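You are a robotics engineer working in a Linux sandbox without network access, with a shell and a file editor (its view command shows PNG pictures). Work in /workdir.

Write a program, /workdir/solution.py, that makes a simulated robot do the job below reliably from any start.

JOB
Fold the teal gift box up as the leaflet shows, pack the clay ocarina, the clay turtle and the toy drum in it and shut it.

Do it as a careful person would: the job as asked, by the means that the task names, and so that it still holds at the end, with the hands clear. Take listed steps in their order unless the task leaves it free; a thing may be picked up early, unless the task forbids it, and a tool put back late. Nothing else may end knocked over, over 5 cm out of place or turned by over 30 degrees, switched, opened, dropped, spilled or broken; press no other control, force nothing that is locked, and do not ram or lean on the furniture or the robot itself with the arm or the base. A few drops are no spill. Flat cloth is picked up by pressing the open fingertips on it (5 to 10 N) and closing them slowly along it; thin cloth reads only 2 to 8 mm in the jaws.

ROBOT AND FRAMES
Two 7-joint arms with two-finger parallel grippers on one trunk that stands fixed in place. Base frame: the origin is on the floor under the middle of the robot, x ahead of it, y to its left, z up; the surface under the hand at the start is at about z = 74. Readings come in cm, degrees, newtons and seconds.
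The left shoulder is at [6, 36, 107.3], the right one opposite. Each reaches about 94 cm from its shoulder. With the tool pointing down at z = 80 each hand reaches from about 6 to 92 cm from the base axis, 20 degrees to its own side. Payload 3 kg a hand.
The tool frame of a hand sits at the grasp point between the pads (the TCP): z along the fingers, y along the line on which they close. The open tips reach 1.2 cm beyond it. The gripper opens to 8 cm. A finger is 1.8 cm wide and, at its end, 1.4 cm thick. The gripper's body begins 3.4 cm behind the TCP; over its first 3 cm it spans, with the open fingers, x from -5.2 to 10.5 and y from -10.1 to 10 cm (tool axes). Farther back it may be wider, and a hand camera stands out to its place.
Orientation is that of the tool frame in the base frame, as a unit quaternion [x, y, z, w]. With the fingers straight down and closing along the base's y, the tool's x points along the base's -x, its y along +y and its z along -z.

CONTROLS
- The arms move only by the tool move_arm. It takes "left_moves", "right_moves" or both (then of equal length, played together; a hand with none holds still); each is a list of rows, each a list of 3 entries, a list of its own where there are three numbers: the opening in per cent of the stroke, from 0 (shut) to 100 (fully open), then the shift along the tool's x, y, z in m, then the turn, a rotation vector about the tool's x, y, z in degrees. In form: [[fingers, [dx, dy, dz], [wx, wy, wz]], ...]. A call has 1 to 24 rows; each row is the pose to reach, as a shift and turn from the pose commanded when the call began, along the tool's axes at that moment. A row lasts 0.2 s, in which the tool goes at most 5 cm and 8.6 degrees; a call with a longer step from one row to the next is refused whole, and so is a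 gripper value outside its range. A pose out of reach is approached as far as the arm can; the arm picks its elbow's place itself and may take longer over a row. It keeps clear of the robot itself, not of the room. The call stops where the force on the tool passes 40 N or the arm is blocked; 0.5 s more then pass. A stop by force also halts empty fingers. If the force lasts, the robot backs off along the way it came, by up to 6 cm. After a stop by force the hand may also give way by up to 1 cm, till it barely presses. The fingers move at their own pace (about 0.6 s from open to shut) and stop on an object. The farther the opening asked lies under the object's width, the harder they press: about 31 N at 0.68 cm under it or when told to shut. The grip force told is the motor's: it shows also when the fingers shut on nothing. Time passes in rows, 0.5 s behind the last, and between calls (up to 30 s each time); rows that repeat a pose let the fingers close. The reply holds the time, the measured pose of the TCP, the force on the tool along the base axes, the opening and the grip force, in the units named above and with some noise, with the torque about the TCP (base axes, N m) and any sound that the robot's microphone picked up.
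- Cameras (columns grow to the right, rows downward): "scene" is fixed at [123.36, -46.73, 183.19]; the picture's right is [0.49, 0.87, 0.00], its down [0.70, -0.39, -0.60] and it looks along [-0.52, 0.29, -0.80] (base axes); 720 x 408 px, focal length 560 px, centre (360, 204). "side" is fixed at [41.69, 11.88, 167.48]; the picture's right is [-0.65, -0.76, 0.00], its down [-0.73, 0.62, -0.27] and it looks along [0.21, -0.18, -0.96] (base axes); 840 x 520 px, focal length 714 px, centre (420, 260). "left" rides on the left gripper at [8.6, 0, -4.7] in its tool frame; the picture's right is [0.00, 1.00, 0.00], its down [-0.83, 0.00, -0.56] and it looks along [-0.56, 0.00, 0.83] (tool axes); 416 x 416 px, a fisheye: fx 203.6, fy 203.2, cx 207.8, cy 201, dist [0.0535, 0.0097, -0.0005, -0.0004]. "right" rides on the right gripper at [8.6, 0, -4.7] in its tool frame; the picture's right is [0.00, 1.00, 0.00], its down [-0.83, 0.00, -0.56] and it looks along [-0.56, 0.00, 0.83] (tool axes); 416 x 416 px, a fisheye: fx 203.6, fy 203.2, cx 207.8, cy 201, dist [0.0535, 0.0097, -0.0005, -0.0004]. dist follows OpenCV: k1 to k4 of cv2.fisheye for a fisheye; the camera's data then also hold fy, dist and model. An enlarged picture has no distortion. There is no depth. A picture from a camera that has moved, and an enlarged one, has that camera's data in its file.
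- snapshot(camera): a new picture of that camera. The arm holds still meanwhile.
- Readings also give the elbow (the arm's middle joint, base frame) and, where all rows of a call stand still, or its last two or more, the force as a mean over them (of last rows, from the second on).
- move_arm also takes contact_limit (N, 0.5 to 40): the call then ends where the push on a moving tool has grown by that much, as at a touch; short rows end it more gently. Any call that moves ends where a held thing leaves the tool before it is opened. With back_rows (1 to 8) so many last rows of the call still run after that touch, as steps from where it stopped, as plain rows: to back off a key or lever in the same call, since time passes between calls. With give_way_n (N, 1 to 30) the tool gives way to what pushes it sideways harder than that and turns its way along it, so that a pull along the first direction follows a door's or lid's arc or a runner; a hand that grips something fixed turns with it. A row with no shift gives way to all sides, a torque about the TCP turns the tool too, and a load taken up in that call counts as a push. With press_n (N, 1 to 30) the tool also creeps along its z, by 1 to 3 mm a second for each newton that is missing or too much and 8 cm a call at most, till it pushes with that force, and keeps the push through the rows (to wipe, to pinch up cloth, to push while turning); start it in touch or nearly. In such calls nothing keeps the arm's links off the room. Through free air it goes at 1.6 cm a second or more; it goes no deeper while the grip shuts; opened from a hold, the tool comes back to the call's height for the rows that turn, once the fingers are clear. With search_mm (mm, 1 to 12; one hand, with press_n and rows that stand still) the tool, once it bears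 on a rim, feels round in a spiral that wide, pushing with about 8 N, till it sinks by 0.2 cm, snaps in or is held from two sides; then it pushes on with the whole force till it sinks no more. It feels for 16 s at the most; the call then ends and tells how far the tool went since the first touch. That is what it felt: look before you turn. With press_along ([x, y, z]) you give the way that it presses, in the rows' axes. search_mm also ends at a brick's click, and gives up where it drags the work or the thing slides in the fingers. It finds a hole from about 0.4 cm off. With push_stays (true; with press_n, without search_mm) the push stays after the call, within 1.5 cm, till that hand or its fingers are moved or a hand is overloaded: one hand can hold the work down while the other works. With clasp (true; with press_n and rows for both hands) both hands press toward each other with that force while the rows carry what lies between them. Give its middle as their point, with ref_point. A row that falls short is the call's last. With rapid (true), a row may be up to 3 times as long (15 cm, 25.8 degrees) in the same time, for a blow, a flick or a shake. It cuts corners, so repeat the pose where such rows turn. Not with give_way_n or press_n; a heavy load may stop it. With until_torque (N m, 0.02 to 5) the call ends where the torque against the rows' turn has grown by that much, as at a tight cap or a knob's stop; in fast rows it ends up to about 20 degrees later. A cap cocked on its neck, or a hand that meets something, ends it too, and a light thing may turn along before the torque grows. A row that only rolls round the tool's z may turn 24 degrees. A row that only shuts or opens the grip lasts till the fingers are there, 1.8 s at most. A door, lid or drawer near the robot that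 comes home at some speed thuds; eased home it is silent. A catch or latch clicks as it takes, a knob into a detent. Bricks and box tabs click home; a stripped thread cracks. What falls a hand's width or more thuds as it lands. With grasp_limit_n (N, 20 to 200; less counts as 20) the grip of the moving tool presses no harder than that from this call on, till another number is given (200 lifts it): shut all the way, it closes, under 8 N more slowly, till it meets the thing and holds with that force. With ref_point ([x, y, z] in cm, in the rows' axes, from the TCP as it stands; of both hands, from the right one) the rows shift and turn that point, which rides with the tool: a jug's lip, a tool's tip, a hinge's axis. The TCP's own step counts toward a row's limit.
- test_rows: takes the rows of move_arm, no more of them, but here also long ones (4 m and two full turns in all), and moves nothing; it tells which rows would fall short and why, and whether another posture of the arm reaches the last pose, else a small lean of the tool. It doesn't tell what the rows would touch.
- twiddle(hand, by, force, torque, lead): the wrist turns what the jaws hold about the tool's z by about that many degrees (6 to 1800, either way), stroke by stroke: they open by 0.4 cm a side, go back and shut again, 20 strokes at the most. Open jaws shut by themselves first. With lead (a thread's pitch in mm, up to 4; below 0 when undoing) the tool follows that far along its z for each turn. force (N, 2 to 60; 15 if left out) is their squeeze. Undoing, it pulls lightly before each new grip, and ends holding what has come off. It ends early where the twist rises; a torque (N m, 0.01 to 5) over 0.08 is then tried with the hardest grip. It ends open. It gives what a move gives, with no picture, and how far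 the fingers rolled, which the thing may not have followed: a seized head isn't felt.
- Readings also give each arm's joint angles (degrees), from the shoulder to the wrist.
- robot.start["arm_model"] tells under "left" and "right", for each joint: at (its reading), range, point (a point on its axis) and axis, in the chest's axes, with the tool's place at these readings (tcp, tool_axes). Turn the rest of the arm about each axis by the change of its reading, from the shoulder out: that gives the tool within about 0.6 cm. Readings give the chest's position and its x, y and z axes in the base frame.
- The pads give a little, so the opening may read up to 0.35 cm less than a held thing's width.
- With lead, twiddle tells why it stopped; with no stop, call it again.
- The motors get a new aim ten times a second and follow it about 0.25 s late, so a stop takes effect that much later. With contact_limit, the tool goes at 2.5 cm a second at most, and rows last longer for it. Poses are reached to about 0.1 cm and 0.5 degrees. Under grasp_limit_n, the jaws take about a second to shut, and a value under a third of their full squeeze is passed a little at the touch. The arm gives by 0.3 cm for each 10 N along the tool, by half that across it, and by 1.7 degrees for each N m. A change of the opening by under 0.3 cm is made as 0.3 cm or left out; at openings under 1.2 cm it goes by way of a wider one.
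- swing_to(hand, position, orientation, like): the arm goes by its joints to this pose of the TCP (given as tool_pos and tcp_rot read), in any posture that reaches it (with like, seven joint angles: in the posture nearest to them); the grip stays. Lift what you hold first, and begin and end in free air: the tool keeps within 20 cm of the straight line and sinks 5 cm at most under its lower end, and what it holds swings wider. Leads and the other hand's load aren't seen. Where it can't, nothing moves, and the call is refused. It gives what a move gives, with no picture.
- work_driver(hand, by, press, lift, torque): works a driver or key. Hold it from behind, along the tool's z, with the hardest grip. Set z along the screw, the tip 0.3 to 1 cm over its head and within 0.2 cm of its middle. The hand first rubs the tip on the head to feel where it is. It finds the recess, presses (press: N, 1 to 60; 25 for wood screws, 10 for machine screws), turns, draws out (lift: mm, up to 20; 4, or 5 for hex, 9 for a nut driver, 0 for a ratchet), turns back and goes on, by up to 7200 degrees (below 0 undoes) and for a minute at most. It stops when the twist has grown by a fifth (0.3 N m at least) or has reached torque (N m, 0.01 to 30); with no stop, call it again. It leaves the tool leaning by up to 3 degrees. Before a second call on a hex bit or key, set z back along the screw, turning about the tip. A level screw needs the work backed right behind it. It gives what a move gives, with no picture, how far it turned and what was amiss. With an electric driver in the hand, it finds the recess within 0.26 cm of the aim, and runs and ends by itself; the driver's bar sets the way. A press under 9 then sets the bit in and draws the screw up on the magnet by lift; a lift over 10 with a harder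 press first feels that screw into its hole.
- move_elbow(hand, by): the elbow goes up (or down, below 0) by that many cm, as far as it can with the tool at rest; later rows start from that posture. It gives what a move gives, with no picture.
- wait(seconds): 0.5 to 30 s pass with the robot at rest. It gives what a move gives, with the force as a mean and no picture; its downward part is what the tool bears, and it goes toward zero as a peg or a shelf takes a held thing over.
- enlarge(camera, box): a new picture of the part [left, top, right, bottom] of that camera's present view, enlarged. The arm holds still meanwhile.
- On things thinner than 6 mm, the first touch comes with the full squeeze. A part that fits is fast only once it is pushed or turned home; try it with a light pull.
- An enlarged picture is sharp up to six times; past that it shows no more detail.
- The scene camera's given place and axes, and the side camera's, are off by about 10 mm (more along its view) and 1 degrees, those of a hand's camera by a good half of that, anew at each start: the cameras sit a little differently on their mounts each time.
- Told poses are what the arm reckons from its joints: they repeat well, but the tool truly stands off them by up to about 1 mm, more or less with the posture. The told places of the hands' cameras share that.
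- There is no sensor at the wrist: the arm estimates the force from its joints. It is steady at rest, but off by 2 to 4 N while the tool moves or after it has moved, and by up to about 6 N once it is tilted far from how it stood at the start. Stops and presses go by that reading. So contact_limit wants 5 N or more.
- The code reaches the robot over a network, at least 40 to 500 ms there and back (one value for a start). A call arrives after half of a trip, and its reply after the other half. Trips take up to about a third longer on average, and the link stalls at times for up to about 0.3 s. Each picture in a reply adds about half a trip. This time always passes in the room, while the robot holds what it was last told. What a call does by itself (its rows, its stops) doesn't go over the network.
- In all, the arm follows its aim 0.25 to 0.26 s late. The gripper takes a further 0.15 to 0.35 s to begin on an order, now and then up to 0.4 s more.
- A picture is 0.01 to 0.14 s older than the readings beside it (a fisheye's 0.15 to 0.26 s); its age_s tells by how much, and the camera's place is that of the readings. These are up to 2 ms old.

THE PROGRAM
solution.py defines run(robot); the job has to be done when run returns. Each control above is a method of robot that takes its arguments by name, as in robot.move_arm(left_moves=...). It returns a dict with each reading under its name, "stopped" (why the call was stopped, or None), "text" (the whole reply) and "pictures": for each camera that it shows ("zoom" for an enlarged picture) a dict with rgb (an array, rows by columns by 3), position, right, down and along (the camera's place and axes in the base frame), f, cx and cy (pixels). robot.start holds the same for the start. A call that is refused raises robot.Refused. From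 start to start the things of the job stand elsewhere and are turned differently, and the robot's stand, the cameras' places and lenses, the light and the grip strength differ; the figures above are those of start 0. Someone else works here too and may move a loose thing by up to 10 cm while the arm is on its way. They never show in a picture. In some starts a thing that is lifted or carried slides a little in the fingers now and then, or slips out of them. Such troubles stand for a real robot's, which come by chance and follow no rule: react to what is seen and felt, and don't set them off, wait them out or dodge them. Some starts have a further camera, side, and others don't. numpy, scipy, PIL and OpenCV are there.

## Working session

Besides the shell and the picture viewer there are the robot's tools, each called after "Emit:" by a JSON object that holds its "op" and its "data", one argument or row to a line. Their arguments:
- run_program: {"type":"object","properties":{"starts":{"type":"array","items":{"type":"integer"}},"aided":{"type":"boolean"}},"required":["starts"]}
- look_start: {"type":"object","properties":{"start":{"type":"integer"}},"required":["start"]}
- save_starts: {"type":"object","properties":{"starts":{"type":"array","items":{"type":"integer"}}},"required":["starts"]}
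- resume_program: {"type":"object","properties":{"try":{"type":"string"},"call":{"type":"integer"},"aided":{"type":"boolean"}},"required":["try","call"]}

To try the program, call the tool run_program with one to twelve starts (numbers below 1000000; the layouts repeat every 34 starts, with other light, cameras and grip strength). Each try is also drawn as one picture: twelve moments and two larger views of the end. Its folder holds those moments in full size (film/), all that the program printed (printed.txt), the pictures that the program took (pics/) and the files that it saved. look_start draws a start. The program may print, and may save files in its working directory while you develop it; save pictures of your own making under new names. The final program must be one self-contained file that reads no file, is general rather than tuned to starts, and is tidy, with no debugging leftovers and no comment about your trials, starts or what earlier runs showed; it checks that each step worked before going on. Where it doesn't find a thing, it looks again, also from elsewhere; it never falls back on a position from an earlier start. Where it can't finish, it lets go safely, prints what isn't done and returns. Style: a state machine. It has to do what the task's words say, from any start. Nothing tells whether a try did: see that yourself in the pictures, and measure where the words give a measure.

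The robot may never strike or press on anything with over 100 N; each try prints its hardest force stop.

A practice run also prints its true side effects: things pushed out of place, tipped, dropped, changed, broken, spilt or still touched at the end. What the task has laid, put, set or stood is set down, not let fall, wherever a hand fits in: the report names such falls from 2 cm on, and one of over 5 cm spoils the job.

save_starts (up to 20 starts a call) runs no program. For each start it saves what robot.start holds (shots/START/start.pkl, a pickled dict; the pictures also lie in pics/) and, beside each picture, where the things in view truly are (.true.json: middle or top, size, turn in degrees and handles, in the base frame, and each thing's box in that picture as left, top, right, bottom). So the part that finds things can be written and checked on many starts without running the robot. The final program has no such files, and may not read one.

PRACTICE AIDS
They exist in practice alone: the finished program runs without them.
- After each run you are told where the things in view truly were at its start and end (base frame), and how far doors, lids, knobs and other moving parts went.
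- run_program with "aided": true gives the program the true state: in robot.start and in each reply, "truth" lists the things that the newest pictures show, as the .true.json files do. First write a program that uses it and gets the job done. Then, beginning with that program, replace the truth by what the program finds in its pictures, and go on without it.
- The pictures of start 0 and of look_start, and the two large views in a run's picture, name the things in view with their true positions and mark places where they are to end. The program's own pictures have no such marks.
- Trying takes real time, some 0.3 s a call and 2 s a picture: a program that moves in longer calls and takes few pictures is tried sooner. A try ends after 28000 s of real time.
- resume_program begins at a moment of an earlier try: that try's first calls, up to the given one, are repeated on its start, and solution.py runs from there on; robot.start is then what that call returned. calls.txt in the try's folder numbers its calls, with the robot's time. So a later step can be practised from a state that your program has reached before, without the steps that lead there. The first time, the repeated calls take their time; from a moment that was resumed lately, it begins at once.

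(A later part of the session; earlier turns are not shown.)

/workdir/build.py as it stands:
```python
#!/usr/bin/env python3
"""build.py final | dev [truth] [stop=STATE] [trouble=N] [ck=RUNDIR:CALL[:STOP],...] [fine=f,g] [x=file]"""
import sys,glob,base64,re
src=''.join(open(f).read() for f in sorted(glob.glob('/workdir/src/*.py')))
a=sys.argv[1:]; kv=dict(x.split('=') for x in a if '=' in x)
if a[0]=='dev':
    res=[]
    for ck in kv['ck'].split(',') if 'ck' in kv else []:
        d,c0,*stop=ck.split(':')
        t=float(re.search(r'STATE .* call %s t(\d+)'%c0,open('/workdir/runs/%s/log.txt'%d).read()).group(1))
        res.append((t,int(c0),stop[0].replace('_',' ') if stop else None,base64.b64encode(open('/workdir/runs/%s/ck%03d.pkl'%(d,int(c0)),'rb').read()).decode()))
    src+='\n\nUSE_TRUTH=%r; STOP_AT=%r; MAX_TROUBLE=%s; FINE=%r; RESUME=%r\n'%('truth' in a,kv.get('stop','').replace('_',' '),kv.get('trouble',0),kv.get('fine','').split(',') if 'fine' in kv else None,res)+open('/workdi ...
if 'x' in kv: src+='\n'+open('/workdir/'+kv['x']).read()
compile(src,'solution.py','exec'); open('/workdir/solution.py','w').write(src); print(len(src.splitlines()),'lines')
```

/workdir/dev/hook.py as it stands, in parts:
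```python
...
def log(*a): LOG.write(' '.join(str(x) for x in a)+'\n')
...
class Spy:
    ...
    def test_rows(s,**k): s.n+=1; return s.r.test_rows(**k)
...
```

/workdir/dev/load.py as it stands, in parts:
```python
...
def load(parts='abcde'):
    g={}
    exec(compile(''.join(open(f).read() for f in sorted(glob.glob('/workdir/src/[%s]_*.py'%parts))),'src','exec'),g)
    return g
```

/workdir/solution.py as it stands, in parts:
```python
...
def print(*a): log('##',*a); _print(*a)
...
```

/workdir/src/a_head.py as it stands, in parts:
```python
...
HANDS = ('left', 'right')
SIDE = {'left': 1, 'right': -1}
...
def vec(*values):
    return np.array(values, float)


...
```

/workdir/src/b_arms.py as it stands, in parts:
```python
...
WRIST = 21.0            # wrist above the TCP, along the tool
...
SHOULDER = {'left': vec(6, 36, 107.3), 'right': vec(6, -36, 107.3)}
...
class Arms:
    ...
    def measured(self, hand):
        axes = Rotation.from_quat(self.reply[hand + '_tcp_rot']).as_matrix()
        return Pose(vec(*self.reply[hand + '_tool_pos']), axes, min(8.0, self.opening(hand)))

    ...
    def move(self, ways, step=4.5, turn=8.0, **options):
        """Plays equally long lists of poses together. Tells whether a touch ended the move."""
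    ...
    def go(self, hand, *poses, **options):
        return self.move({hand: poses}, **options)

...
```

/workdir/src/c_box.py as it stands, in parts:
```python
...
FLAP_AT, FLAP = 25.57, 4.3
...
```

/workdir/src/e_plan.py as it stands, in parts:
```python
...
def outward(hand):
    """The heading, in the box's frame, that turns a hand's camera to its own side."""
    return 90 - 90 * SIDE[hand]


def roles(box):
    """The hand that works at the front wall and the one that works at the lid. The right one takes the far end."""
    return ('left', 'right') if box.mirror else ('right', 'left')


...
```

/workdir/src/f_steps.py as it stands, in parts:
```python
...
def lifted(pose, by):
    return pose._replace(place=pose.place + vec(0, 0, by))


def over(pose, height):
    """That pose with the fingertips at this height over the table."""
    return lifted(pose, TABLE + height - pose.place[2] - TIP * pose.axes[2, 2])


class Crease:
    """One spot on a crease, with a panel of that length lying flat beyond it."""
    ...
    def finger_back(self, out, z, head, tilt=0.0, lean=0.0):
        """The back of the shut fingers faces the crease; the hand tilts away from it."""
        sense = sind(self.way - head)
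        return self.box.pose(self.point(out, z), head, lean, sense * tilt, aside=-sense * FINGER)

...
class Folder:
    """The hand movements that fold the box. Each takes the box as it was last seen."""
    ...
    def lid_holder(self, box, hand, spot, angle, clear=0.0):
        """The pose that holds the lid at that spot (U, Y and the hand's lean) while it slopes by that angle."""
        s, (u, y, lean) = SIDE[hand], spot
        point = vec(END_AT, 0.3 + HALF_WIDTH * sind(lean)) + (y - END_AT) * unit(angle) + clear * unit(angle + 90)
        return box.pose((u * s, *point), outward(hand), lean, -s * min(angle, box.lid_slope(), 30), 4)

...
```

Emit:
{"op": "resume_program", "data": {
  "try": "068_start77",
  "call": 217,
  "aided": true
}}

```text
start 77: the program ran to its end; ended at 962 s after 234 calls; force stops 0; side effects: none; picture: runs/071_start77/film.png
truly, at the start (base frame, cm): teal gift box middle [51.4, -10.8, 74.1], turned 108.0 degrees; clay ocarina middle [72.5, 4.1, 75.1], turned 40.0 degrees; teal gift box inside top [51.2, -10.9, 74.3], turned 108.0 degrees; clay turtle middle [52.6, 6.5, 75.1], turned -141.0 degrees; toy drum middle [40.8, 9.4, 75.1], turned -163.0 degrees; leaflet middle [47.4, 25.2, 87.3], turned 1.0 degrees; teal gift box left side middle [54.6, -20.5, 74.1], turned to -0.0 degrees (shut 90.0, open 0.0); teal gift box left front ear middle [63.8, -17.4, 74.1], turned to -0.0 degrees (shut 90.0, open 0.0); teal gift box left back ear middle [45.4, -23.5, 74.1], turned to 0.0 degrees (shut 90.0, open 0.0); teal gift box front wall middle [60.6, -7.8, 74.1], turned to -0.0 degrees (shut 90.0, open 0.0); teal gift box right front ear middle [57.4, 1.9, 74.1], turned to -0.0 degrees (shut 90.0,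 open 0.0); teal gift box wall top middle [63.4, -6.9, 74.1], turned to -0.0 degrees (shut 90.0, open 0.0); teal gift box back wall middle [42.1, -13.9, 74.1], turned to -0.0 degrees (shut 90.0, open 0.0); teal gift box inner wall middle [66.1, -6.0, 74.1], turned to -0.0 degrees (shut 90.0, open 0.0); teal gift box right side middle [48.2, -1.1, 74.1], turned to -0.0 degrees (shut 90.0, open 0.0); teal gift box left lid wing middle [36.0, -25.5, 74.1], turned to 0.0 degrees (shut 90.0, open 0.0)
truly, at the end (base frame, cm): teal gift box middle [58.7, -4.7, 74.1], turned 88.0 degrees; clay ocarina middle [57.2, -8.0, 75.4], turned 72.0 degrees; teal gift box inside top [58.6, -4.7, 74.3], turned 88.0 degrees; clay turtle middle [56.9, -2.3, 75.4], turned -120.0 degrees; toy drum middle [61.5, -5.5, 75.4], turned -41.0 degrees; teal gift box right lid wing middle [58.4, 2.4, 77.0], turned to 93.9 degrees (shut 90.0, open 0.0); teal gift box right side middle [58.9, 2.9, 76.7], turned to 90.1 degrees (shut 90.0, open 0.0); teal gift box left lid wing middle [58.0, -11.8, 77.0], turned to 94.4 degrees (shut 90.0, open 0.0); teal gift box left side middle [58.5, -12.3, 76.7], turned to 90.7 degrees (shut 90.0, open 0.0); leaflet middle [47.4, 25.2, 87.3], turned 1.0 degrees; teal gift box lid middle [58.0, -4.7, 78.9], turned to 95.1 degrees (shut 90.0, open 0.0); teal gift box right back ear middle [52.0, 0.2, 76.7], turned to 89.5 degrees (shut 90.0, open 0.0); teal gift box wall top middle [65.6, -4.9, 79.3], turned to 82.2 degrees (shut 90.0, open 0.0); teal gift box left back ear middle [51.8, -9.3, 76.7], turned to 89.5 degrees (shut 90.0, open 0.0); teal gift box right front ear middle [65.7, -0.2, 76.7], turned to 89.6 degrees (shut 90.0, open 0.0); teal gift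 box left front ear middle [65.4, -9.6, 76.7], turned to 89.6 degrees (shut 90.0, open 0.0)
truly, parts that move: teal gift box left side turns from 90 (shut) to 0 (open) degrees: -0 at the start, -0 to 154.2 on the way, 90.7 at the end; teal gift box left front ear turns from 90 (shut) to 0 (open) degrees: -0 at the start, -53.5 to 163.2 on the way, 89.6 at the end; teal gift box left back ear turns from 90 (shut) to 0 (open) degrees: 0 at the start, -53.5 to 164.3 on the way, 89.5 at the end; teal gift box front wall turns from 90 (shut) to 0 (open) degrees: -0 at the start, -0 to 90 on the way, 89.5 at the end; teal gift box right front ear turns from 90 (shut) to 0 (open) degrees: -0 at the start, -40.4 to 160.9 on the way, 89.6 at the end; teal gift box wall top turns from 90 (shut) to 0 (open) degrees: -0 at the start, -0 to 97.4 on the way, 82.2 at the end; teal gift box back wall turns from 90 (shut) to 0 (open) degrees: -0 at the start, -0.9 to 90.5 on the way, 86.6 at the end; teal gift box inner wall turns from 90 (shut) to 0 (open) degrees: -0 at the start, -3.8 to 109.9 on the way, 96.9 at the end
Trouble with back wall: the left hand fell short of its pose
While letting go: the left hand fell short of its pose
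Trouble with back wall: the left hand fell short of its pose
[ WARN:0@1125.878] global loadsave.cpp:1063 imwrite_ Unsupported depth image for selected encoder is fallbacked to CV_8U.
The box is folded, packed and shut.
```

```bash
cd /workdir && cut -c1-170 runs/071_start77/log.txt | grep -E "^STATE|^LOOK|^##|swing (left|right)|AJAR|END|MOVED leaf|reach|swing_lid|Error"
```

```text
STATE back wall call 217 t482
  218 t484 swing left [29.4, -1.0, 5.2, 125.4, 0.2, 55.1, -55.6] [-7.1, -1.2, 41.5, 125.4, 1.1, 55.1, -56.3] 
  219 t485 swing right [-12.1, -15.0, 26.9, 139.3, 7.9, 54.6, -80.3] [-23.7, -17.0, 38.1, 139.1, 12.3, 55.2, -83.8] 
## Trouble with back wall: the left hand fell short of its pose
  235 t510 free/send  L(4.43 31.01 0.17|-0 8 -2|0.0)  q [42.5, 28.0, 12.4, 139.3, -24.0, 14.2, -13.7] [-7.8, 29.7, 35.3, 147.9, 34.1, -0.4, -100.8] left hand out of reach
## While letting go: the left hand fell short of its pose
  239 t519 swing right [-30.4, -17.3, 44.2, 138.0, 14.5, 55.3, -85.5] [-6.9, -13.3, 21.6, 138.4, 5.9, 54.0, -78.8] 
LOOK 241 (61.6 -9.4 88.6) mis 0.035 cpu 0.3 err 0.13 -0.15 -0.4 bw=-1/-0 l=1/0 f=2/1 lw=0/0 rw=1/0
STATE back wall call 241 t519
  242 t521 swing left [18.0, 0.4, 16.0, 123.9, -0.1, 55.7, -56.4] [18.0, 0.7, 16.0, 123.6, -0.2, 55.8, -56.3] 
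  243 t523 swing right [-7.0, -13.3, 21.7, 138.4, 6.0, 54.0, -78.9] [-22.0, -15.4, 36.2, 138.3, 11.0, 54.6, -82.7] 
  245 t526 swing left [29.0, -8.1, 25.7, 159.6, 12.2, 25.5, -47.6] [21.5, -8.8, 33.8, 159.5, 15.3, 26.0, -49.8] 
  255 t545 touch/send  L(4.36 31.13 0.00|-2 3 -1|0.0)  q [40.7, 28.6, 13.5, 138.8, -25.2, 14.5, -14.3] [-6.4, 29.4, 34.2, 147.4, 35.8, 0.2, -101.4] left hand out of reach
## Trouble with back wall: the left hand fell short of its pose
  260 t555 swing right [-24.7, -15.4, 38.4, 138.0, 11.8, 54.6, -82.9] [-3.0, -12.7, 17.4, 138.2, 4.7, 53.9, -77.5] 
LOOK 262 (61.7 -9.5 88.5) mis 0.035 cpu 0.3 err 0.13 -0.03 -0.5 bw=-0/-0 l=0/0 f=2/1 lw=0/0 rw=1/0
STATE back wall call 262 t555
  263 t558 swing left [27.9, 1.8, 5.9, 122.2, -0.4, 56.0, -57.1] [2.9, 2.0, 31.1, 122.3, -1.4, 56.0, -56.5] 
  264 t559 swing right [-3.0, -12.7, 17.5, 138.2, 4.8, 53.9, -77.5] [-19.5, -14.5, 33.4, 138.1, 9.9, 54.5, -81.4] 
LOOK 290 (61.9 -9.6 88.1) mis 0.032 cpu 0.3 err 0.13 -0.03 0.1 bw=-1/-0 l=1/0 f=44/46 lw=-0/0 rw=0/0
STATE back wall call 290 t607
  308 t664 swing left [-25.1, 10.6, 59.6, 117.6, -10.7, 57.1, -52.5] [15.5, 5.7, 17.3, 117.6, -2.1, 57.1, -58.1] 
LOOK 310 (62.0 -9.7 87.7) mis 0.028 cpu 0.3 err 0.08 -0.06 -0.3 bw=25/26 l=2/-0 f=48/48 lw=0/0 rw=1/0
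STATE back wall call 310 t664
STATE wings call 310 t664
  311 t666 swing left [15.5, 5.7, 17.3, 117.6, -2.1, 57.1, -58.1] [-10.4, 7.6, 44.2, 117.5, -6.3, 57.3, -55.0] 
  312 t668 swing right [-15.8, -9.6, 29.2, 134.2, 5.6, 54.5, -78.2] [-21.8, -10.3, 35.0, 134.2, 7.1, 54.6, -79.3] 
  338 t725 swing left [-2.4, 6.4, 35.7, 117.9, -4.4, 57.0, -56.9] [17.7, 5.6, 15.0, 117.7, -1.7, 56.8, -58.8] 
  339 t727 swing right [-24.3, -11.4, 37.4, 135.0, 8.8, 54.3, -80.2] [-7.2, -9.5, 20.8, 134.8, 4.4, 54.0, -77.0] 
LOOK 341 (62.0 -9.6 87.6) mis 0.035 cpu 0.3 err 0.09 -0.03 -0.4 bw=25/26 l=2/-0 f=48/48 lw=97/95 rw=1/1
STATE wings call 341 t727
  342 t729 swing left [17.6, 5.6, 15.1, 117.8, -1.7, 56.8, -58.7] [-10.4, 7.7, 44.1, 117.6, -6.4, 57.0, -55.5] 
  343 t731 swing right [-7.3, -9.6, 20.8, 134.8, 4.4, 54.0, -77.0] [-23.6, -11.0, 36.6, 134.8, 8.3, 54.2, -80.0] 
  345 t734 swing right [-12.6, -12.1, 30.9, 162.7, 32.4, 28.0, -98.6] [1.3, -11.0, 15.6, 163.1, 25.7, 26.7, -93.8] 
  369 t790 swing left [-10.5, 7.3, 44.0, 117.8, -5.9, 57.4, -55.9] [16.2, 5.7, 16.5, 117.6, -1.8, 57.3, -58.7] 
  370 t792 swing right [15.6, -8.9, -1.3, 134.8, -0.3, 54.3, -73.3] [-6.1, -9.3, 19.9, 134.6, 3.9, 54.4, -76.4] 
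LOOK 372 (62.1 -9.5 87.4) mis 0.036 cpu 0.3 err 0.10 0.01 -0.6 bw=24/26 l=2/-0 f=46/48 lw=98/95 rw=96/95
STATE wings call 372 t792
STATE pack call 372 t792
LOOK 387 (62.1 -9.5 87.5) mis 0.041 cpu 0.1 err 0.09 -0.01 -0.5 bw=25/26 l=1/-0 f=47/48 lw=99/95 rw=96/95
STATE pack call 387 t819
LOOK 402 (62.1 -9.5 87.5) mis 0.042 cpu 0.1 err 0.07 -0.11 -0.5 bw=25/26 l=1/-0 f=47/48 lw=98/95 rw=96/95
STATE pack call 402 t846
LOOK 417 (62.1 -9.5 87.4) mis 0.045 cpu 0.1 err 0.11 -0.11 -0.6 bw=26/26 l=0/-0 f=48/48 lw=99/95 rw=96/95
STATE pack call 417 t877
STATE shut call 417 t877
LOOK 426 (58.1 -5.1 89.2) mis 0.041 cpu 0.2 err 0.08 -0.10 0.2 bw=25/26 l=1/-1 f=47/48 lw=99/95 rw=96/95
STATE shut call 426 t898
  431 t909 swing_lid/send  L(3.07 28.68 18.71|-1 -0 1|2.6) 
  432 t911 swing_lid/send  L(2.99 26.93 11.02|-1 2 3|2.0) f=51
  433 t916 swing_lid/send  L(2.95 11.34 19.42|-1 3 -0|3.3) rbe=89 bw=73 l=7 f=64
  434 t920 swing_lid/send  L(2.94 0.60 17.13|-1 3 2|3.6) l=26
  435 t921 swing_lid/send  R(-18.74 -5.91 8.43|0 2 1|8.0) lbe=90 bw=90
  436 t924 swing_lid/send  L(3.02 -3.71 13.17|0 2 0|3.6) l=50 f=68
  437 t928 swing_lid/send  R(-25.93 2.11 14.03|1 1 -0|8.0) 
AJAR? 143 0.087
AJAR? 25 0.648
  449 t961 swing right [96.9, 9.5, -81.7, 122.5, 10.8, 56.9, -79.8] [5.2, 1.5, 12.0, 122.6, -0.6, 56.0, -71.7] 
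LOOK 451 (58.7 -4.8 88.1) mis 0.047 cpu 0.2 err 0.09 -0.03 0.1 bw=86/87 l=94/95 f=57/85 lw=99/94 rw=96/94
STATE shut call 451 t961
## The box is folded, packed and shut.
END t961 rbe=90 lbe=90 rs=91 ls=90 rw=94 lw=94 bw=87 l=95 wt=82 rfe=90 f=85 iw=97 lfe=90 fw=90
```

```bash
cd /workdir && grep -l move_elbow dev/*.py runs/*/solution.py 2>/dev/null | head; grep -h -i "elbow" runs/05[2-6]*/log.txt | cut -c1-220 | head -20; python3 - <<'E'
import pickle
s=pickle.load(open('/workdir/shots/0/start.pkl','rb'))
import numpy as np
for h in ('left','right'):
    print(h,s['arm_model'][h])
E
```

```text
dev/x1.py
dev/x2.py
runs/038_start13/solution.py
runs/039_start13/solution.py
FULL "time_s: 701.6\nleft_tool_pos: [40.46, 2.11, 75.59]\nleft_tcp_rot: [0.709, 0.703, -0.044, 0.044]\nleft_contact_force: [-4.0, 4.8, 23.3]\nleft_still pressing with: 24\nleft_torque: [0.3, -0.33, 0.32]\nleft_opening: 3
FULL "time_s: 678.2\nleft_tool_pos: [40.44, 2.2, 75.58]\nleft_tcp_rot: [0.71, 0.702, -0.041, 0.042]\nleft_contact_force: [-4.7, 4.5, 23.9]\nleft_still pressing with: 24\nleft_torque: [0.31, -0.23, 0.33]\nleft_opening: 3.
FULL "time_s: 701.2\nleft_tool_pos: [40.46, 2.18, 75.58]\nleft_tcp_rot: [0.71, 0.702, -0.042, 0.042]\nleft_contact_force: [-2.9, 3.7, 23.4]\nleft_still pressing with: 24\nleft_torque: [0.3, -0.22, 0.34]\nleft_opening: 3.
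FULL "time_s: 682.1\nleft_tool_pos: [40.31, 2.17, 75.63]\nleft_tcp_rot: [0.709, 0.703, -0.04, 0.041]\nleft_contact_force: [0.9, 1.0, 3.4]\nleft_torque: [0.13, -0.16, 0.12]\nleft_opening: 3.99\nleft_grasp_force: 0.0\nleft
FULL "time_s: 716.4\nleft_tool_pos: [40.32, 2.29, 75.61]\nleft_tcp_rot: [0.71, 0.702, -0.043, 0.042]\nleft_contact_force: [0.7, -0.2, 1.9]\nleft_torque: [0.0, -0.18, 0.01]\nleft_opening: 3.95\nleft_grasp_force: 0.1\nleft
left {'at': [5.3, -6.35, 5.0, 125.7, 0.64, 60.59, 9.99], 'range': [[-164.0, 164.0], [-99.0, 99.0], [-164.0, 164.0], [6.0, 174.0], [-164.0, 164.0], [-33.0, 179.0], [-209.0, 119.0]], 'point': [[6.0, 36.0, 0.0], [6.0, 36.0, 0.0], [2.52, 36.32, 31.41], [10.59, 34.85, 32.32], [47.51, 28.27, 20.67], [47.51, 28.27, 20.67], [56.19, 26.75, 9.97]], 'axis': [[0.0, 0.0, -1.0], [0.0924, 0.9957, 0.0], [0.1101, -0.0102, -0.9939], [0.1783, 0.9839, 0.0096], [-0.8583, 0.1507, 0.4906], [0.1729, 0.9849, -0.0001], [-0.0006, 0.0002, 1.0]], 'slides': [False, False, False, False, False, False, False], 'tcp': [56.19, 26.75, -0.03], 'tool_axes': [[-1.0, -0.0005, -0.0006], [-0.0005, 1.0, -0.0002], [0.0006, -0.0002, -1.0]]}
right {'at': [11.02, 2.43, 4.85, 121.6, -0.27, 55.94, 16.0], 'range': [[-164.0, 164.0], [-99.0, 99.0], [-164.0, 164.0], [6.0, 174.0], [-164.0, 164.0], [-33.0, 179.0], [-209.0, 119.0]], 'point': [[6.0, -36.0, 0.0], [6.0, -36.0, 0.0], [7.31, -35.74, 31.57], [15.24, -33.49, 31.22], [50.28, -23.48, 16.58], [50.28, -23.48, 16.58], [58.75, -21.05, 5.89]], 'axis': [[0.0, 0.0, 1.0], [-0.1912, 0.9816, 0.0], [0.0415, 0.0081, 0.9991], [-0.2734, 0.9619, 0.0036], [0.7968, 0.2285, -0.5594], [-0.2759, 0.9612, -0.0003], [0.0009, 0.0, -1.0]], 'slides': [False, False, False, False, False, False, False], 'tcp': [58.76, -21.05, -4.11], 'tool_axes': [[-1.0, -0.0002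, -0.0009], [-0.0002, 1.0, 0.0], [0.0009, 0.0, -1.0]]}
```

```bash
cd /workdir && ls -t dev/x*.py | head -3; cat $(ls -t dev/x*.py | head -1) | head -50; cat dev/x2.py | head -30; grep -h -i "elbow" runs/039_start13/log.txt | cut -c1-200 | head
```

```text
dev/x8.py
dev/x7.py
dev/x6.py
def seat_tabs(self, box):
    arms, hand = self.arms, roles(box)[0]
    def note(t):
        f=arms.robot.folds(); log('      >>',t,'open %.2f grip %.0f'%(arms.opening(hand),arms.reply[hand+'_grasp_force']),' '.join('%s=%.1f'%(SHORT[n],f[n]) for n in FRONT),'sum %.1f'%sum(f[n] for n in FRONT),'clicks',arms.clicks)
    arms.go(hand, *[self.straddling(box, opening) for opening in np.repeat((3.4, 2.6, 1.8), 3)], grasp_limit_n=40)
    arms.grip(hand, self.straddling(box, 0), 40); note('pinch')
    for _ in range(5):
        if arms.opening(hand) > 1.1:
            arms.go(hand, *[self.straddling(box, 0, tilt) for tilt in (3, 6, 6, 3, 0, -3, -3, 0, 0)], grasp_limit_n=40); note('rock')
    light=self.straddling(box, arms.opening(hand)-0.2)
    arms.go(hand, *[light] * 6); note('light')
    arms.touch(hand, lifted(light, -1), step=0.15); note('touch')
    arms.press(hand, 16, [arms.aim[hand]]*6); note('press')
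    arms.press(hand, 16, [arms.raised(hand, 0, 2.0)] * 6); note('open')
    arms.go(hand, arms.raised(hand, 2)); note('up')
Folder.seat_tabs=seat_tabs
VISITS['inner wall']=2
def swing(arms,hand):
    pose=arms.measured(hand); line=pose.place-WRIST*pose.axes[:,2]-SHOULDER[hand]; line/=np.linalg.norm(line)
    left=np.cross((0,0,1),line); arm=vec(*arms.reply[hand+'_elbow'])-SHOULDER[hand]
    return np.degrees(np.arctan2(SIDE[hand]*arm@left,arm@np.cross(line,left)))
def run(robot):
    spy=Spy(robot); job=Job(spy); spy.job=job; arms=job.arms
    def true():
        b=spy.T['teal gift box']; return Box(*b['centre'][:2],b['yaw'])
    job.box=box=true()
    def note(tag): log(tag,'t%.0f'%arms.reply['time_s'],*[(h,round(swing(arms,h)),arms.reply[h+'_joint angles']) for h in HANDS])
    note('start')
    arms.move({h:[box.pose((15*SIDE[h],6,28),outward(h),opening=8)] for h in HANDS}); note('look')
    for h in HANDS:
        for by in (10,-1.5,10,-1.5,-2,10,-0.7):
            try: arms.reply=robot.move_elbow(hand=h,by=by); note('%s %s'%(h,by))
            except Exception as e: log('EXC',h,by,e)
    for mode,force,step,delta in [('press',8,0.8,(-4,0,-25)),('pos',8,0.8,(0,0,15)),('pos',8,0.3,(0,0,-15)),('pos',14,0.8,(5,0,0)),('press',14,0.8,(-5,0,0)),('press',14,1.6,(5,0,0))]:
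        job.box=box=true(); goal=box.stand+delta
        ways={h:[b.pose((10.2*SIDE[h],0,0.45),outward(h),8,0,6) for b in (box,*sweep(box,goal))] for h in HANDS}
        arms.move({h:[over(ways[h][0],10),lifted(ways[h][0],0.8)] for h in HANDS}); note('down')
        arms.move({h:[lifted(ways[h][0],0.2)]*8 for h in HANDS},press_n=force)
        sunk={h:arms.aim[h].place[2]-ways[h][0].place[2] for h in HANDS}; log(sunk)
        if mode=='press': arms.move({h:[lifted(p,sunk[h]) for p in ways[h][1:]] for h in HANDS},step=step,turn=step*3,press_n=force)
        else: arms.move({h:[lifted(p,sunk[h]) for p in ways[h][1:]] for h in HANDS},step=step,turn=step*3)
        arms.move({h:[arms.raised(h,3)] for h in HANDS},step=1)
        log('RESULT',mode,force,step,delta,true().stand-box.stand); note('after')
```

```bash
cd /workdir && cat > dev/x9.py <<'E'
def swivel(arms,hand):
    pose=arms.measured(hand); line=pose.place-WRIST*pose.axes[:,2]-SHOULDER[hand]; line/=np.linalg.norm(line)
    left=np.cross((0,0,1),line); arm=vec(*arms.reply[hand+'_elbow'])-SHOULDER[hand]
    return np.degrees(np.arctan2(SIDE[hand]*arm@left,arm@np.cross(line,left)))
def bend_flap(self,box):
    arms=self.arms; robot=arms.robot.r
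    (other, hand), spot = roles(box), (5.2, 17, 18)
    head, crease = outward(hand), Crease(box, 90, FLAP_AT - 0.1, FLAP, (4.4 * SIDE[hand], 0))
    ready = crease.finger_back(FLAP + 1.5, 4, head, 0, 3)
    beside = ready._replace(place=ready.place + 9 * SIDE[hand] * box.axes[:, 0])
    def note(tag): log('>>',tag,*['%s sw%.0f q%s e%s'%(h[0],swivel(arms,h),np.round(arms.reply[h+'_joint angles']),np.round(arms.reply[h+'_elbow'])) for h in HANDS])
    def margin(h,way):
        place,axes,_=arms.aim[h]
        rows=[[0.0,((p.place-place)@axes/100).tolist(),np.degrees(Rotation.from_matrix(axes.T@p.axes).as_rotvec()).tolist()] for p in way]
        r=robot.test_rows(**{h+'_moves':rows}); log('   test',[l[:170] for l in r['text'].split('\n') if 'row' in l or 'reach' in l][:2])
    def m(): margin(hand,[crease.finger_back(FLAP+1-k*0.5,1.2,head) for k in range(22)])
    def elbow(h,by):
        try: arms.reply=robot.move_elbow(hand=h,by=by)
        except Exception as e: log('EXC',e)
        note('%s %s'%(h,by)); log('   off %.2f'%np.linalg.norm(arms.measured(h).place-arms.aim[h].place),[l[:150] for l in arms.reply['text'].split('\n') if not l.startswith(('left_','right_','chest','time'))])
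    note('look')
    arms.move({other:[lifted(self.lid_holder(box,other,spot,0,0.15),12)],hand:[over(beside,14)]}); note('hover')
    arms.go(other,lifted(self.lid_holder(box,other,spot,0,0.15),1.2))
    arms.go(hand,beside); note('beside'); arms.go(hand,ready); note('ready'); m()
    for k in range(3): elbow(hand,-2); m()
    for k in range(2): elbow(other,-2); m()
    elbow(hand,20); m(); elbow(other,20); m()
    elbow(hand,-2); m(); elbow(hand,-2); m(); elbow(other,-2); m()
    raise StopIteration
Folder.bend_flap=bend_flap
E
./build.py dev ck=068_start77:217:done x=dev/x9.py
```

```text
1786 lines
```

Emit:
{"op": "resume_program", "data": {
  "try": "068_start77",
  "call": 217,
  "aided": true
}}

```text
start 77: the program ran to its end; ended at 509 s after 25 calls; force stops 0; side effects: none; picture: runs/072_start77/film.png
truly, at the start (base frame, cm): teal gift box middle [51.4, -10.8, 74.1], turned 108.0 degrees; clay ocarina middle [72.5, 4.1, 75.1], turned 40.0 degrees; teal gift box inside top [51.2, -10.9, 74.3], turned 108.0 degrees; clay turtle middle [52.6, 6.5, 75.1], turned -141.0 degrees; toy drum middle [40.8, 9.4, 75.1], turned -163.0 degrees; leaflet middle [47.4, 25.2, 87.3], turned 1.0 degrees; teal gift box left side middle [54.6, -20.5, 74.1], turned to -0.0 degrees (shut 90.0, open 0.0); teal gift box left front ear middle [63.8, -17.4, 74.1], turned to -0.0 degrees (shut 90.0, open 0.0); teal gift box left back ear middle [45.4, -23.5, 74.1], turned to 0.0 degrees (shut 90.0, open 0.0); teal gift box front wall middle [60.6, -7.8, 74.1], turned to -0.0 degrees (shut 90.0, open 0.0); teal gift box right front ear middle [57.4, 1.9, 74.1], turned to -0.0 degrees (shut 90.0, open 0.0); teal gift box wall top middle [63.4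, -6.9, 74.1], turned to -0.0 degrees (shut 90.0, open 0.0); teal gift box back wall middle [42.1, -13.9, 74.1], turned to -0.0 degrees (shut 90.0, open 0.0); teal gift box inner wall middle [66.1, -6.0, 74.1], turned to -0.0 degrees (shut 90.0, open 0.0); teal gift box right side middle [48.2, -1.1, 74.1], turned to -0.0 degrees (shut 90.0, open 0.0); teal gift box left lid wing middle [36.0, -25.5, 74.1], turned to 0.0 degrees (shut 90.0, open 0.0)
truly, at the end (base frame, cm): teal gift box middle [61.2, -8.9, 74.2], turned 90.0 degrees; clay ocarina middle [72.5, 4.1, 75.1], turned 40.0 degrees; teal gift box inside top [61.0, -8.9, 74.3], turned 90.0 degrees; clay turtle middle [52.6, 6.5, 75.1], turned -141.0 degrees; toy drum middle [40.8, 9.4, 75.1], turned -163.0 degrees; teal gift box left lid wing middle [41.9, -18.0, 74.2], turned to 0.0 degrees (shut 90.0, open 0.0); teal gift box lid middle [42.3, -8.9, 74.2], turned to 0.0 degrees (shut 90.0, open 0.0); teal gift box lid flap middle [33.5, -8.8, 74.2], turned to 0.0 degrees (shut 90.0, open 0.0); teal gift box back wall middle [51.5, -8.9, 74.2], turned to -0.0 degrees (shut 90.0, open 0.0); teal gift box left back ear middle [54.1, -13.7, 76.7], turned to 86.0 degrees (shut 90.0, open 0.0); teal gift box right back ear middle [54.1, -4.2, 76.6], turned to 84.6 degrees (shut 90.0, open 0.0); teal gift box right lid wing middle [42.0, 0.3, 74.2], turned to 0.1 degrees (shut 90.0, open 0.0); teal gift box left side middle [61.2, -16.6, 76.7], turned to 90.0 degrees (shut 90.0, open 0.0); teal gift box right side middle [61.2, -1.3, 76.7], turned to 91.4 degrees (shut 90.0, open 0.0); teal gift box inner wall middle [67.7, -9.0, 76.8], turned to 97.0 degrees (shut 90.0, open 0.0); teal gift box wall top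 middle [68.0, -9.0, 79.3], turned to 82.1 degrees (shut 90.0, open 0.0)
truly, parts that move: teal gift box left side turns from 90 (shut) to 0 (open) degrees: -0 at the start, -0 to 90 on the way, 90 at the end; teal gift box left front ear turns from 90 (shut) to 0 (open) degrees: -0 at the start, -0 to -0 on the way, -0 at the end; teal gift box left back ear turns from 90 (shut) to 0 (open) degrees: 0 at the start, 0 to 86 on the way, 86 at the end; teal gift box front wall turns from 90 (shut) to 0 (open) degrees: -0 at the start, -0 to -0 on the way, -0 at the end; teal gift box right front ear turns from 90 (shut) to 0 (open) degrees: -0 at the start, -0 to -0 on the way, -0 at the end; teal gift box wall top turns from 90 (shut) to 0 (open) degrees: -0 at the start, -0 to 82.1 on the way, 82.1 at the end; teal gift box back wall turns from 90 (shut) to 0 (open) degrees: -0 at the start, -0 to -0 on the way, -0 at the end; teal gift box inner wall turns from 90 (shut) to 0 (open) degrees: -0 at the start, -0 to 97 on the way, 97 at the end
```

```bash
cd /workdir && cut -c1-260 runs/072_start77/log.txt
```

```text
STATE back wall call 217 t482
>> look l sw-0 q[ 29.  -1.   5. 125.   0.  55. -56.] e[ 12.  32. 139.] r sw-7 q[-12. -15.  27. 139.   8.  54. -80.] e[  6. -32. 140.]
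  218 t484 bend_flap/send  L(13.33 32.52 13.98|-1 -1 -2|0.0) R(-5.23 17.12 12.81|0 1 -0|4.0) 
>> hover l sw-2 q[ 39.  -8.  16. 160.  10.  26. -44.] e[  7.  32. 140.] r sw-1 q[ -0.   1.  29. 152.  41.  23. -98.] e[ 14. -32. 139.]
  219 t487 bend_flap/send  R(-5.22 17.13 1.99|1 -0 2|4.0) 
  220 t489 bend_flap/send  L(13.34 32.52 4.07|-1 1 -0|0.0) 
>> beside l sw3 q[ 41.  13.  11. 158.  -3.   6. -35.] e[ 16.  25. 136.] r sw7 q[  -2.   25.   32.  148.   48.    4. -110.] e[ 26. -32. 133.]
  221 t490 bend_flap/send  L(4.34 32.59 4.07|1 1 -2|0.0) 
>> ready l sw4 q[ 50.  20.   9. 145.  -6.  13. -26.] e[ 17.  21. 134.] r sw8 q[  -2.   25.   32.  148.   48.    4. -110.] e[ 26. -32. 133.]
   test ['left hand would fall short: row 5, 6, 7, 8, 9, 10, 11, 12, 13, 14, 15, 16, 17, 18, 19, 20, 21, 22 (row 5: the arm would meet the other arm; short by 0.5 cm and 0.0 degree']
>> left -2 l sw20 q[ 17.  26.  36. 142. -44.  19.   1.] e[ 24.  26. 133.] r sw8 q[  -2.   25.   32.  148.   48.    4. -110.] e[ 26. -32. 133.]
   off 0.07 []
   test ['left hand would fall short: row 5, 6, 7, 8, 9, 10, 11, 12, 13, 14, 15, 16, 17, 18, 19, 20, 21, 22 (row 5: the arm would meet the other arm; short by 0.4 cm and 0.0 degree']
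>> left -2 l sw29 q[  4.  32.  47. 140. -56.  25.  10.] e[ 27.  28. 131.] r sw8 q[  -2.   25.   32.  148.   48.    4. -110.] e[ 26. -32. 133.]
   off 0.09 []
   test ['left hand would fall short: row 5, 6, 7, 8, 9, 10, 11, 12, 13, 14, 15, 16, 17, 18, 19, 20, 21, 22 (row 5: the arm would meet the other arm; short by 0.5 cm and 0.0 degree']
>> left -2 l sw36 q[ -3.  38.  54. 139. -65.  30.  14.] e[ 29.  31. 129.] r sw8 q[  -2.   25.   32.  148.   48.    4. -110.] e[ 26. -32. 133.]
   off 0.09 []
   test ['left hand would fall short: row 5, 6, 7, 8, 9, 10, 11, 12, 13, 14, 15, 16, 17, 18, 19, 20, 21, 22 (row 5: the arm would meet the other arm; short by 0.6 cm and 0.0 degree']
>> right -2 l sw36 q[ -3.  38.  54. 139. -65.  30.  14.] e[ 29.  31. 129.] r sw21 q[-20.  30.  37. 151. -18.   1. -59.] e[ 28. -39. 131.]
   off 0.22 []
   test ['every row is in reach']
>> right -2 l sw36 q[ -3.  38.  54. 139. -65.  30.  14.] e[ 29.  31. 129.] r sw29 q[-28.  34.  40. 147. -48.   4. -36.] e[ 29. -42. 130.]
   off 0.18 []
   test ['every row is in reach']
>> left 20 l sw10 q[ 35.  21.  21. 144. -23.  14. -14.] e[ 20.  23. 134.] r sw29 q[-28.  35.  40. 147. -48.   5. -36.] e[ 29. -42. 130.]
   off 0.14 ['left hand out of reach, approached as far as the arm can: row 1']
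   test ['every row is in reach']
>> right 20 l sw10 q[ 35.  21.  21. 144. -23.  14. -14.] e[ 20.  23. 134.] r sw4 q[   4.   24.   27.  146.   55.    6. -116.] e[ 25. -31. 133.]
   off 0.15 ['right hand out of reach, approached as far as the arm can: row 1']
   test ['left hand would fall short: row 7, 8, 9, 10, 11, 12, 13, 14, 15, 16, 17, 18, 19, 20, 21, 22 (row 7: the arm would meet the other arm; short by 0.3 cm and 0.0 degrees; no ']
>> left -2 l sw23 q[ 12.  28.  40. 142. -48.  21.   4.] e[ 25.  27. 132.] r sw4 q[   4.   24.   27.  146.   55.    6. -116.] e[ 25. -31. 133.]
   off 0.09 []
   test ['left hand would fall short: row 8, 9, 10, 11, 12, 13, 14, 15, 16, 17, 18, 19, 20, 21, 22 (row 8: the arm would meet the other arm; short by 0.7 cm and 0.0 degrees; no cle']
>> left -2 l sw31 q[  1.  34.  50. 140. -60.  27.  12.] e[ 28.  29. 131.] r sw4 q[   4.   24.   27.  146.   55.    6. -116.] e[ 25. -31. 133.]
   off 0.10 []
   test ['left hand would fall short: row 7, 8, 9, 10, 11, 12, 13, 14, 15, 16, 17, 18, 19, 20, 21, 22 (row 7: the arm would meet the other arm; short by 0.3 cm and 0.0 degrees; no ']
>> right -2 l sw31 q[  1.  34.  50. 140. -60.  27.  11.] e[ 28.  29. 131.] r sw18 q[-18.  29.  38. 151.  -6.   1. -69.] e[ 28. -38. 132.]
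   off 0.16 []
   test ['every row is in reach']
STOPPED
END t490 rbe=86 lbe=85 rs=90 ls=91 rw=0 lw=0 bw=-0 l=0 wt=82 iw=97 f=0
```

```bash
cd /workdir; head -18 runs/039_start13/log.txt | cut -c1-220; head -24 runs/038_start13/log.txt | cut -c1-220; grep -n -i -E "blocked" runs/05[2-5]*/log.txt | grep -v FULL | cut -c1-200 | head
```

```text
start t0 ('left', -1, [21.6, -5.8, 5.0, 129.4, 0.6, 56.4, 26.3]) ('right', -1, [12.3, -6.3, 5.4, 137.6, 0.8, 48.7, 17.2])
  1 t4 _run_module_as_main/_run_code  L(15.06 6.00 27.97|2 -2 -1|8.0) R(-15.01 5.98 28.04|1 -0 1|8.0) 
look t4 ('left', 1, [30.3, 5.6, 13.9, 117.6, -1.8, 57.1, -15.8]) ('right', 0, [8.1, 4.1, -1.5, 119.2, 0.2, 56.8, -112.6])
left 10 t5 ('left', 2, [30.3, 5.7, 13.9, 117.5, -1.8, 57.1, -15.7]) ('right', 0, [8.1, 4.1, -1.5, 119.3, 0.2, 56.8, -112.4])
left -1.5 t7 ('left', 17, [-24.7, 16.6, 72.6, 117.0, -18.7, 59.3, -3.8]) ('right', 0, [8.1, 4.1, -1.5, 119.4, 0.2, 56.7, -112.4])
left 10 t8 ('left', 13, [-20.3, 13.4, 67.3, 117.2, -14.7, 58.5, -6.6]) ('right', 0, [8.1, 4.1, -1.5, 119.3, 0.2, 56.7, -112.4])
left -1.5 t10 ('left', 23, [-28.4, 21.7, 77.9, 116.6, -24.6, 61.1, 0.2]) ('right', 0, [8.1, 4.1, -1.5, 119.4, 0.2, 56.7, -112.4])
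left -2 t11 ('left', 32, [-31.2, 29.9, 83.3, 115.8, -33.3, 64.7, 6.0]) ('right', 0, [8.1, 4.1, -1.5, 119.4, 0.2, 56.7, -112.4])
left 10 t12 ('left', 9, [-11.8, 10.0, 57.8, 117.4, -10.1, 57.7, -9.8]) ('right', 0, [8.1, 4.1, -1.5, 119.3, 0.2, 56.7, -112.4])
left -0.7 t14 ('left', 12, [-17.0, 11.8, 63.4, 117.3, -12.6, 58.1, -8.1]) ('right', 0, [8.1, 4.1, -1.5, 119.3, 0.2, 56.7, -112.4])
right 10 t15 ('left', 12, [-16.9, 11.8, 63.4, 117.3, -12.6, 58.1, -8.1]) ('right', 0, [8.1, 4.1, -1.5, 119.3, 0.2, 56.7, -112.4])
right -1.5 t17 ('left', 12, [-16.9, 11.8, 63.4, 117.2, -12.6, 58.2, -8.1]) ('right', -18, [80.8, 17.2, -78.3, 118.8, 19.8, 59.3, -126.3])
right 10 t18 ('left', 12, [-16.9, 11.8, 63.4, 117.3, -12.6, 58.1, -8.1]) ('right', -14, [77.5, 13.6, -73.9, 119.0, 15.5, 58.3, -123.2])
right -1.5 t20 ('left', 12, [-16.9, 11.8, 63.4, 117.2, -12.6, 58.1, -8.1]) ('right', -22, [82.3, 20.2, -80.6, 118.5, 23.2, 60.3, -128.6])
right -2 t21 ('left', 12, [-16.9, 11.8, 63.4, 117.3, -12.6, 58.1, -8.1]) ('right', -31, [84.4, 28.4, -85.2, 117.7, 32.0, 63.8, -134.6])
right 10 t23 ('left', 12, [-16.9, 11.9, 63.4, 117.2, -12.7, 58.2, -8.0]) ('right', -5, [52.6, 5.9, -46.9, 119.3, 5.2, 56.9, -116.0])
right -0.7 t24 ('left', 12, [-16.9, 11.8, 63.4, 117.2, -12.6, 58.1, -8.1]) ('right', -8, [67.2, 8.6, -62.4, 119.2, 9.2, 57.3, -118.8])
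  2 t27 _run_module_as_main/_run_code  L(10.17 -0.03 1.26|2 -1 -1|6.0) R(-10.21 0.06 1.19|1 -1 2|6.0) 
look ('left', [29.7, -0.5, 10.4, 119.0, 0.1, 61.6, -44.5], [12.11, 30.81, 139.0]) ('right', [17.0, -17.0, -7.6, 136.8, -2.4, 60.0, -84.6], [5.0, -37.49, 139.89])
5 {'stopped': None, 'text': 'left hand would fall short: row 5 (row 5: the arm would meet the other arm; short by 3.7 cm and 0.0 degrees; another posture of the arm reaches the last pose)', 'left hand would fall short': 
a ('left', [27.1, 3.3, 8.3, 99.5, -0.3, 77.2, 41.1], [14.31, 30.41, 138.39]) ('right', [22.5, -3.4, -3.5, 125.3, 8.8, 56.3, -81.2], [12.09, -34.0, 139.3])
elbow -8 ('left', [27.1, 3.2, 8.3, 99.6, -0.3, 77.1, 40.9], [14.31, 30.41, 138.39]) ('right', [110.5, -42.5, -80.2, 123.1, -38.6, 66.5, -47.2], [20.69, -52.19, 131.5])
ht_torque: [-0.39, -0.01, 0.04]
right_opening: 1.98
right_grasp_force: 0.1
right_joint angles: [110.5, -42.5, -80.2, 123.1, -38.6, 66.5, -47.2]
right_elbow: [20.69, -52.19, 131.5]
chest position: [0.02, -0.0, 107.3]
chest axes: [[1.0, 0.0001, -0.0001], [-0.0001, 1.0, 0.0001], [0.0001, -0.0001, 1.0]]
elbow 8 ('left', [27.1, 3.2, 8.3, 99.6, -0.3, 77.2, 40.9], [14.31, 30.41, 138.39]) ('right', [88.6, -9.2, -67.8, 125.4, -1.3, 55.9, -73.9], [13.62, -38.21, 139.01])
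ce: [1.1, 1.1, 1.4]
right_torque: [-0.31, 0.12, -0.01]
right_opening: 1.98
right_grasp_force: 0.0
right_joint angles: [88.6, -9.2, -67.8, 125.4, -1.3, 55.9, -73.9]
right_elbow: [13.62, -38.21, 139.01]
chest position: [0.01, 0.02, 107.3]
chest axes: [[1.0, 0.0, 0.0], [0.0, 1.0, 0.0], [0.0, 0.0, 1.0]]
b ('left', [24.9, 14.2, 16.7, 102.6, 3.4, 56.6, -45.4], [19.01, 27.39, 136.0]) ('right', [85.6, -13.6, -67.1, 125.0, -3.4, 58.3, -74.9], [13.19, -40.9, 138.8])
EXC the left hand fell short of its pose , -0.15]
right_opening: 0.0
right_grasp_force: 32.2
runs/052_start36/log.txt:114:  312 t702 push_over/send*  R(-4.82 20.11 1.12|-2 -1 2|0.0) box 0.1 0.9 t27 rw=162 stopped in row 6 (left hand): the arm was blocked (hand on something outside); the comma
runs/052_start36/log.txt:115:## Trouble with wings: stopped in row 6 (left hand): the arm was blocked (hand on something outside); the commanded pose is now the measured one
runs/054_start36/log.txt:18:  310 t678 fold_wing/send*  R(-6.14 20.13 1.60|-0 0 0|0.0) box 0.1 0.9 t27  stopped in row 1 (left hand): the arm was blocked (hand on something outside); the commanded pos
runs/054_start36/log.txt:19:FAILED 9 20.2 5.800000000000001 stopped in row 1 (left hand): the arm was blocked (hand on something outside); the commanded pose is now the measured one
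runs/054_start36/log.txt:50:  338 t701 fold_wing/send*  R(-4.29 22.34 1.56|-0 -0 -1|0.0) box 0.1 0.9 t27  stopped in row 1 (left hand): the arm was blocked (hand on something outside); the commanded p
runs/054_start36/log.txt:51:FAILED 9 22.3 4.000000000000002 stopped in row 1 (left hand): the arm was blocked (hand on something outside); the commanded pose is now the measured one
```

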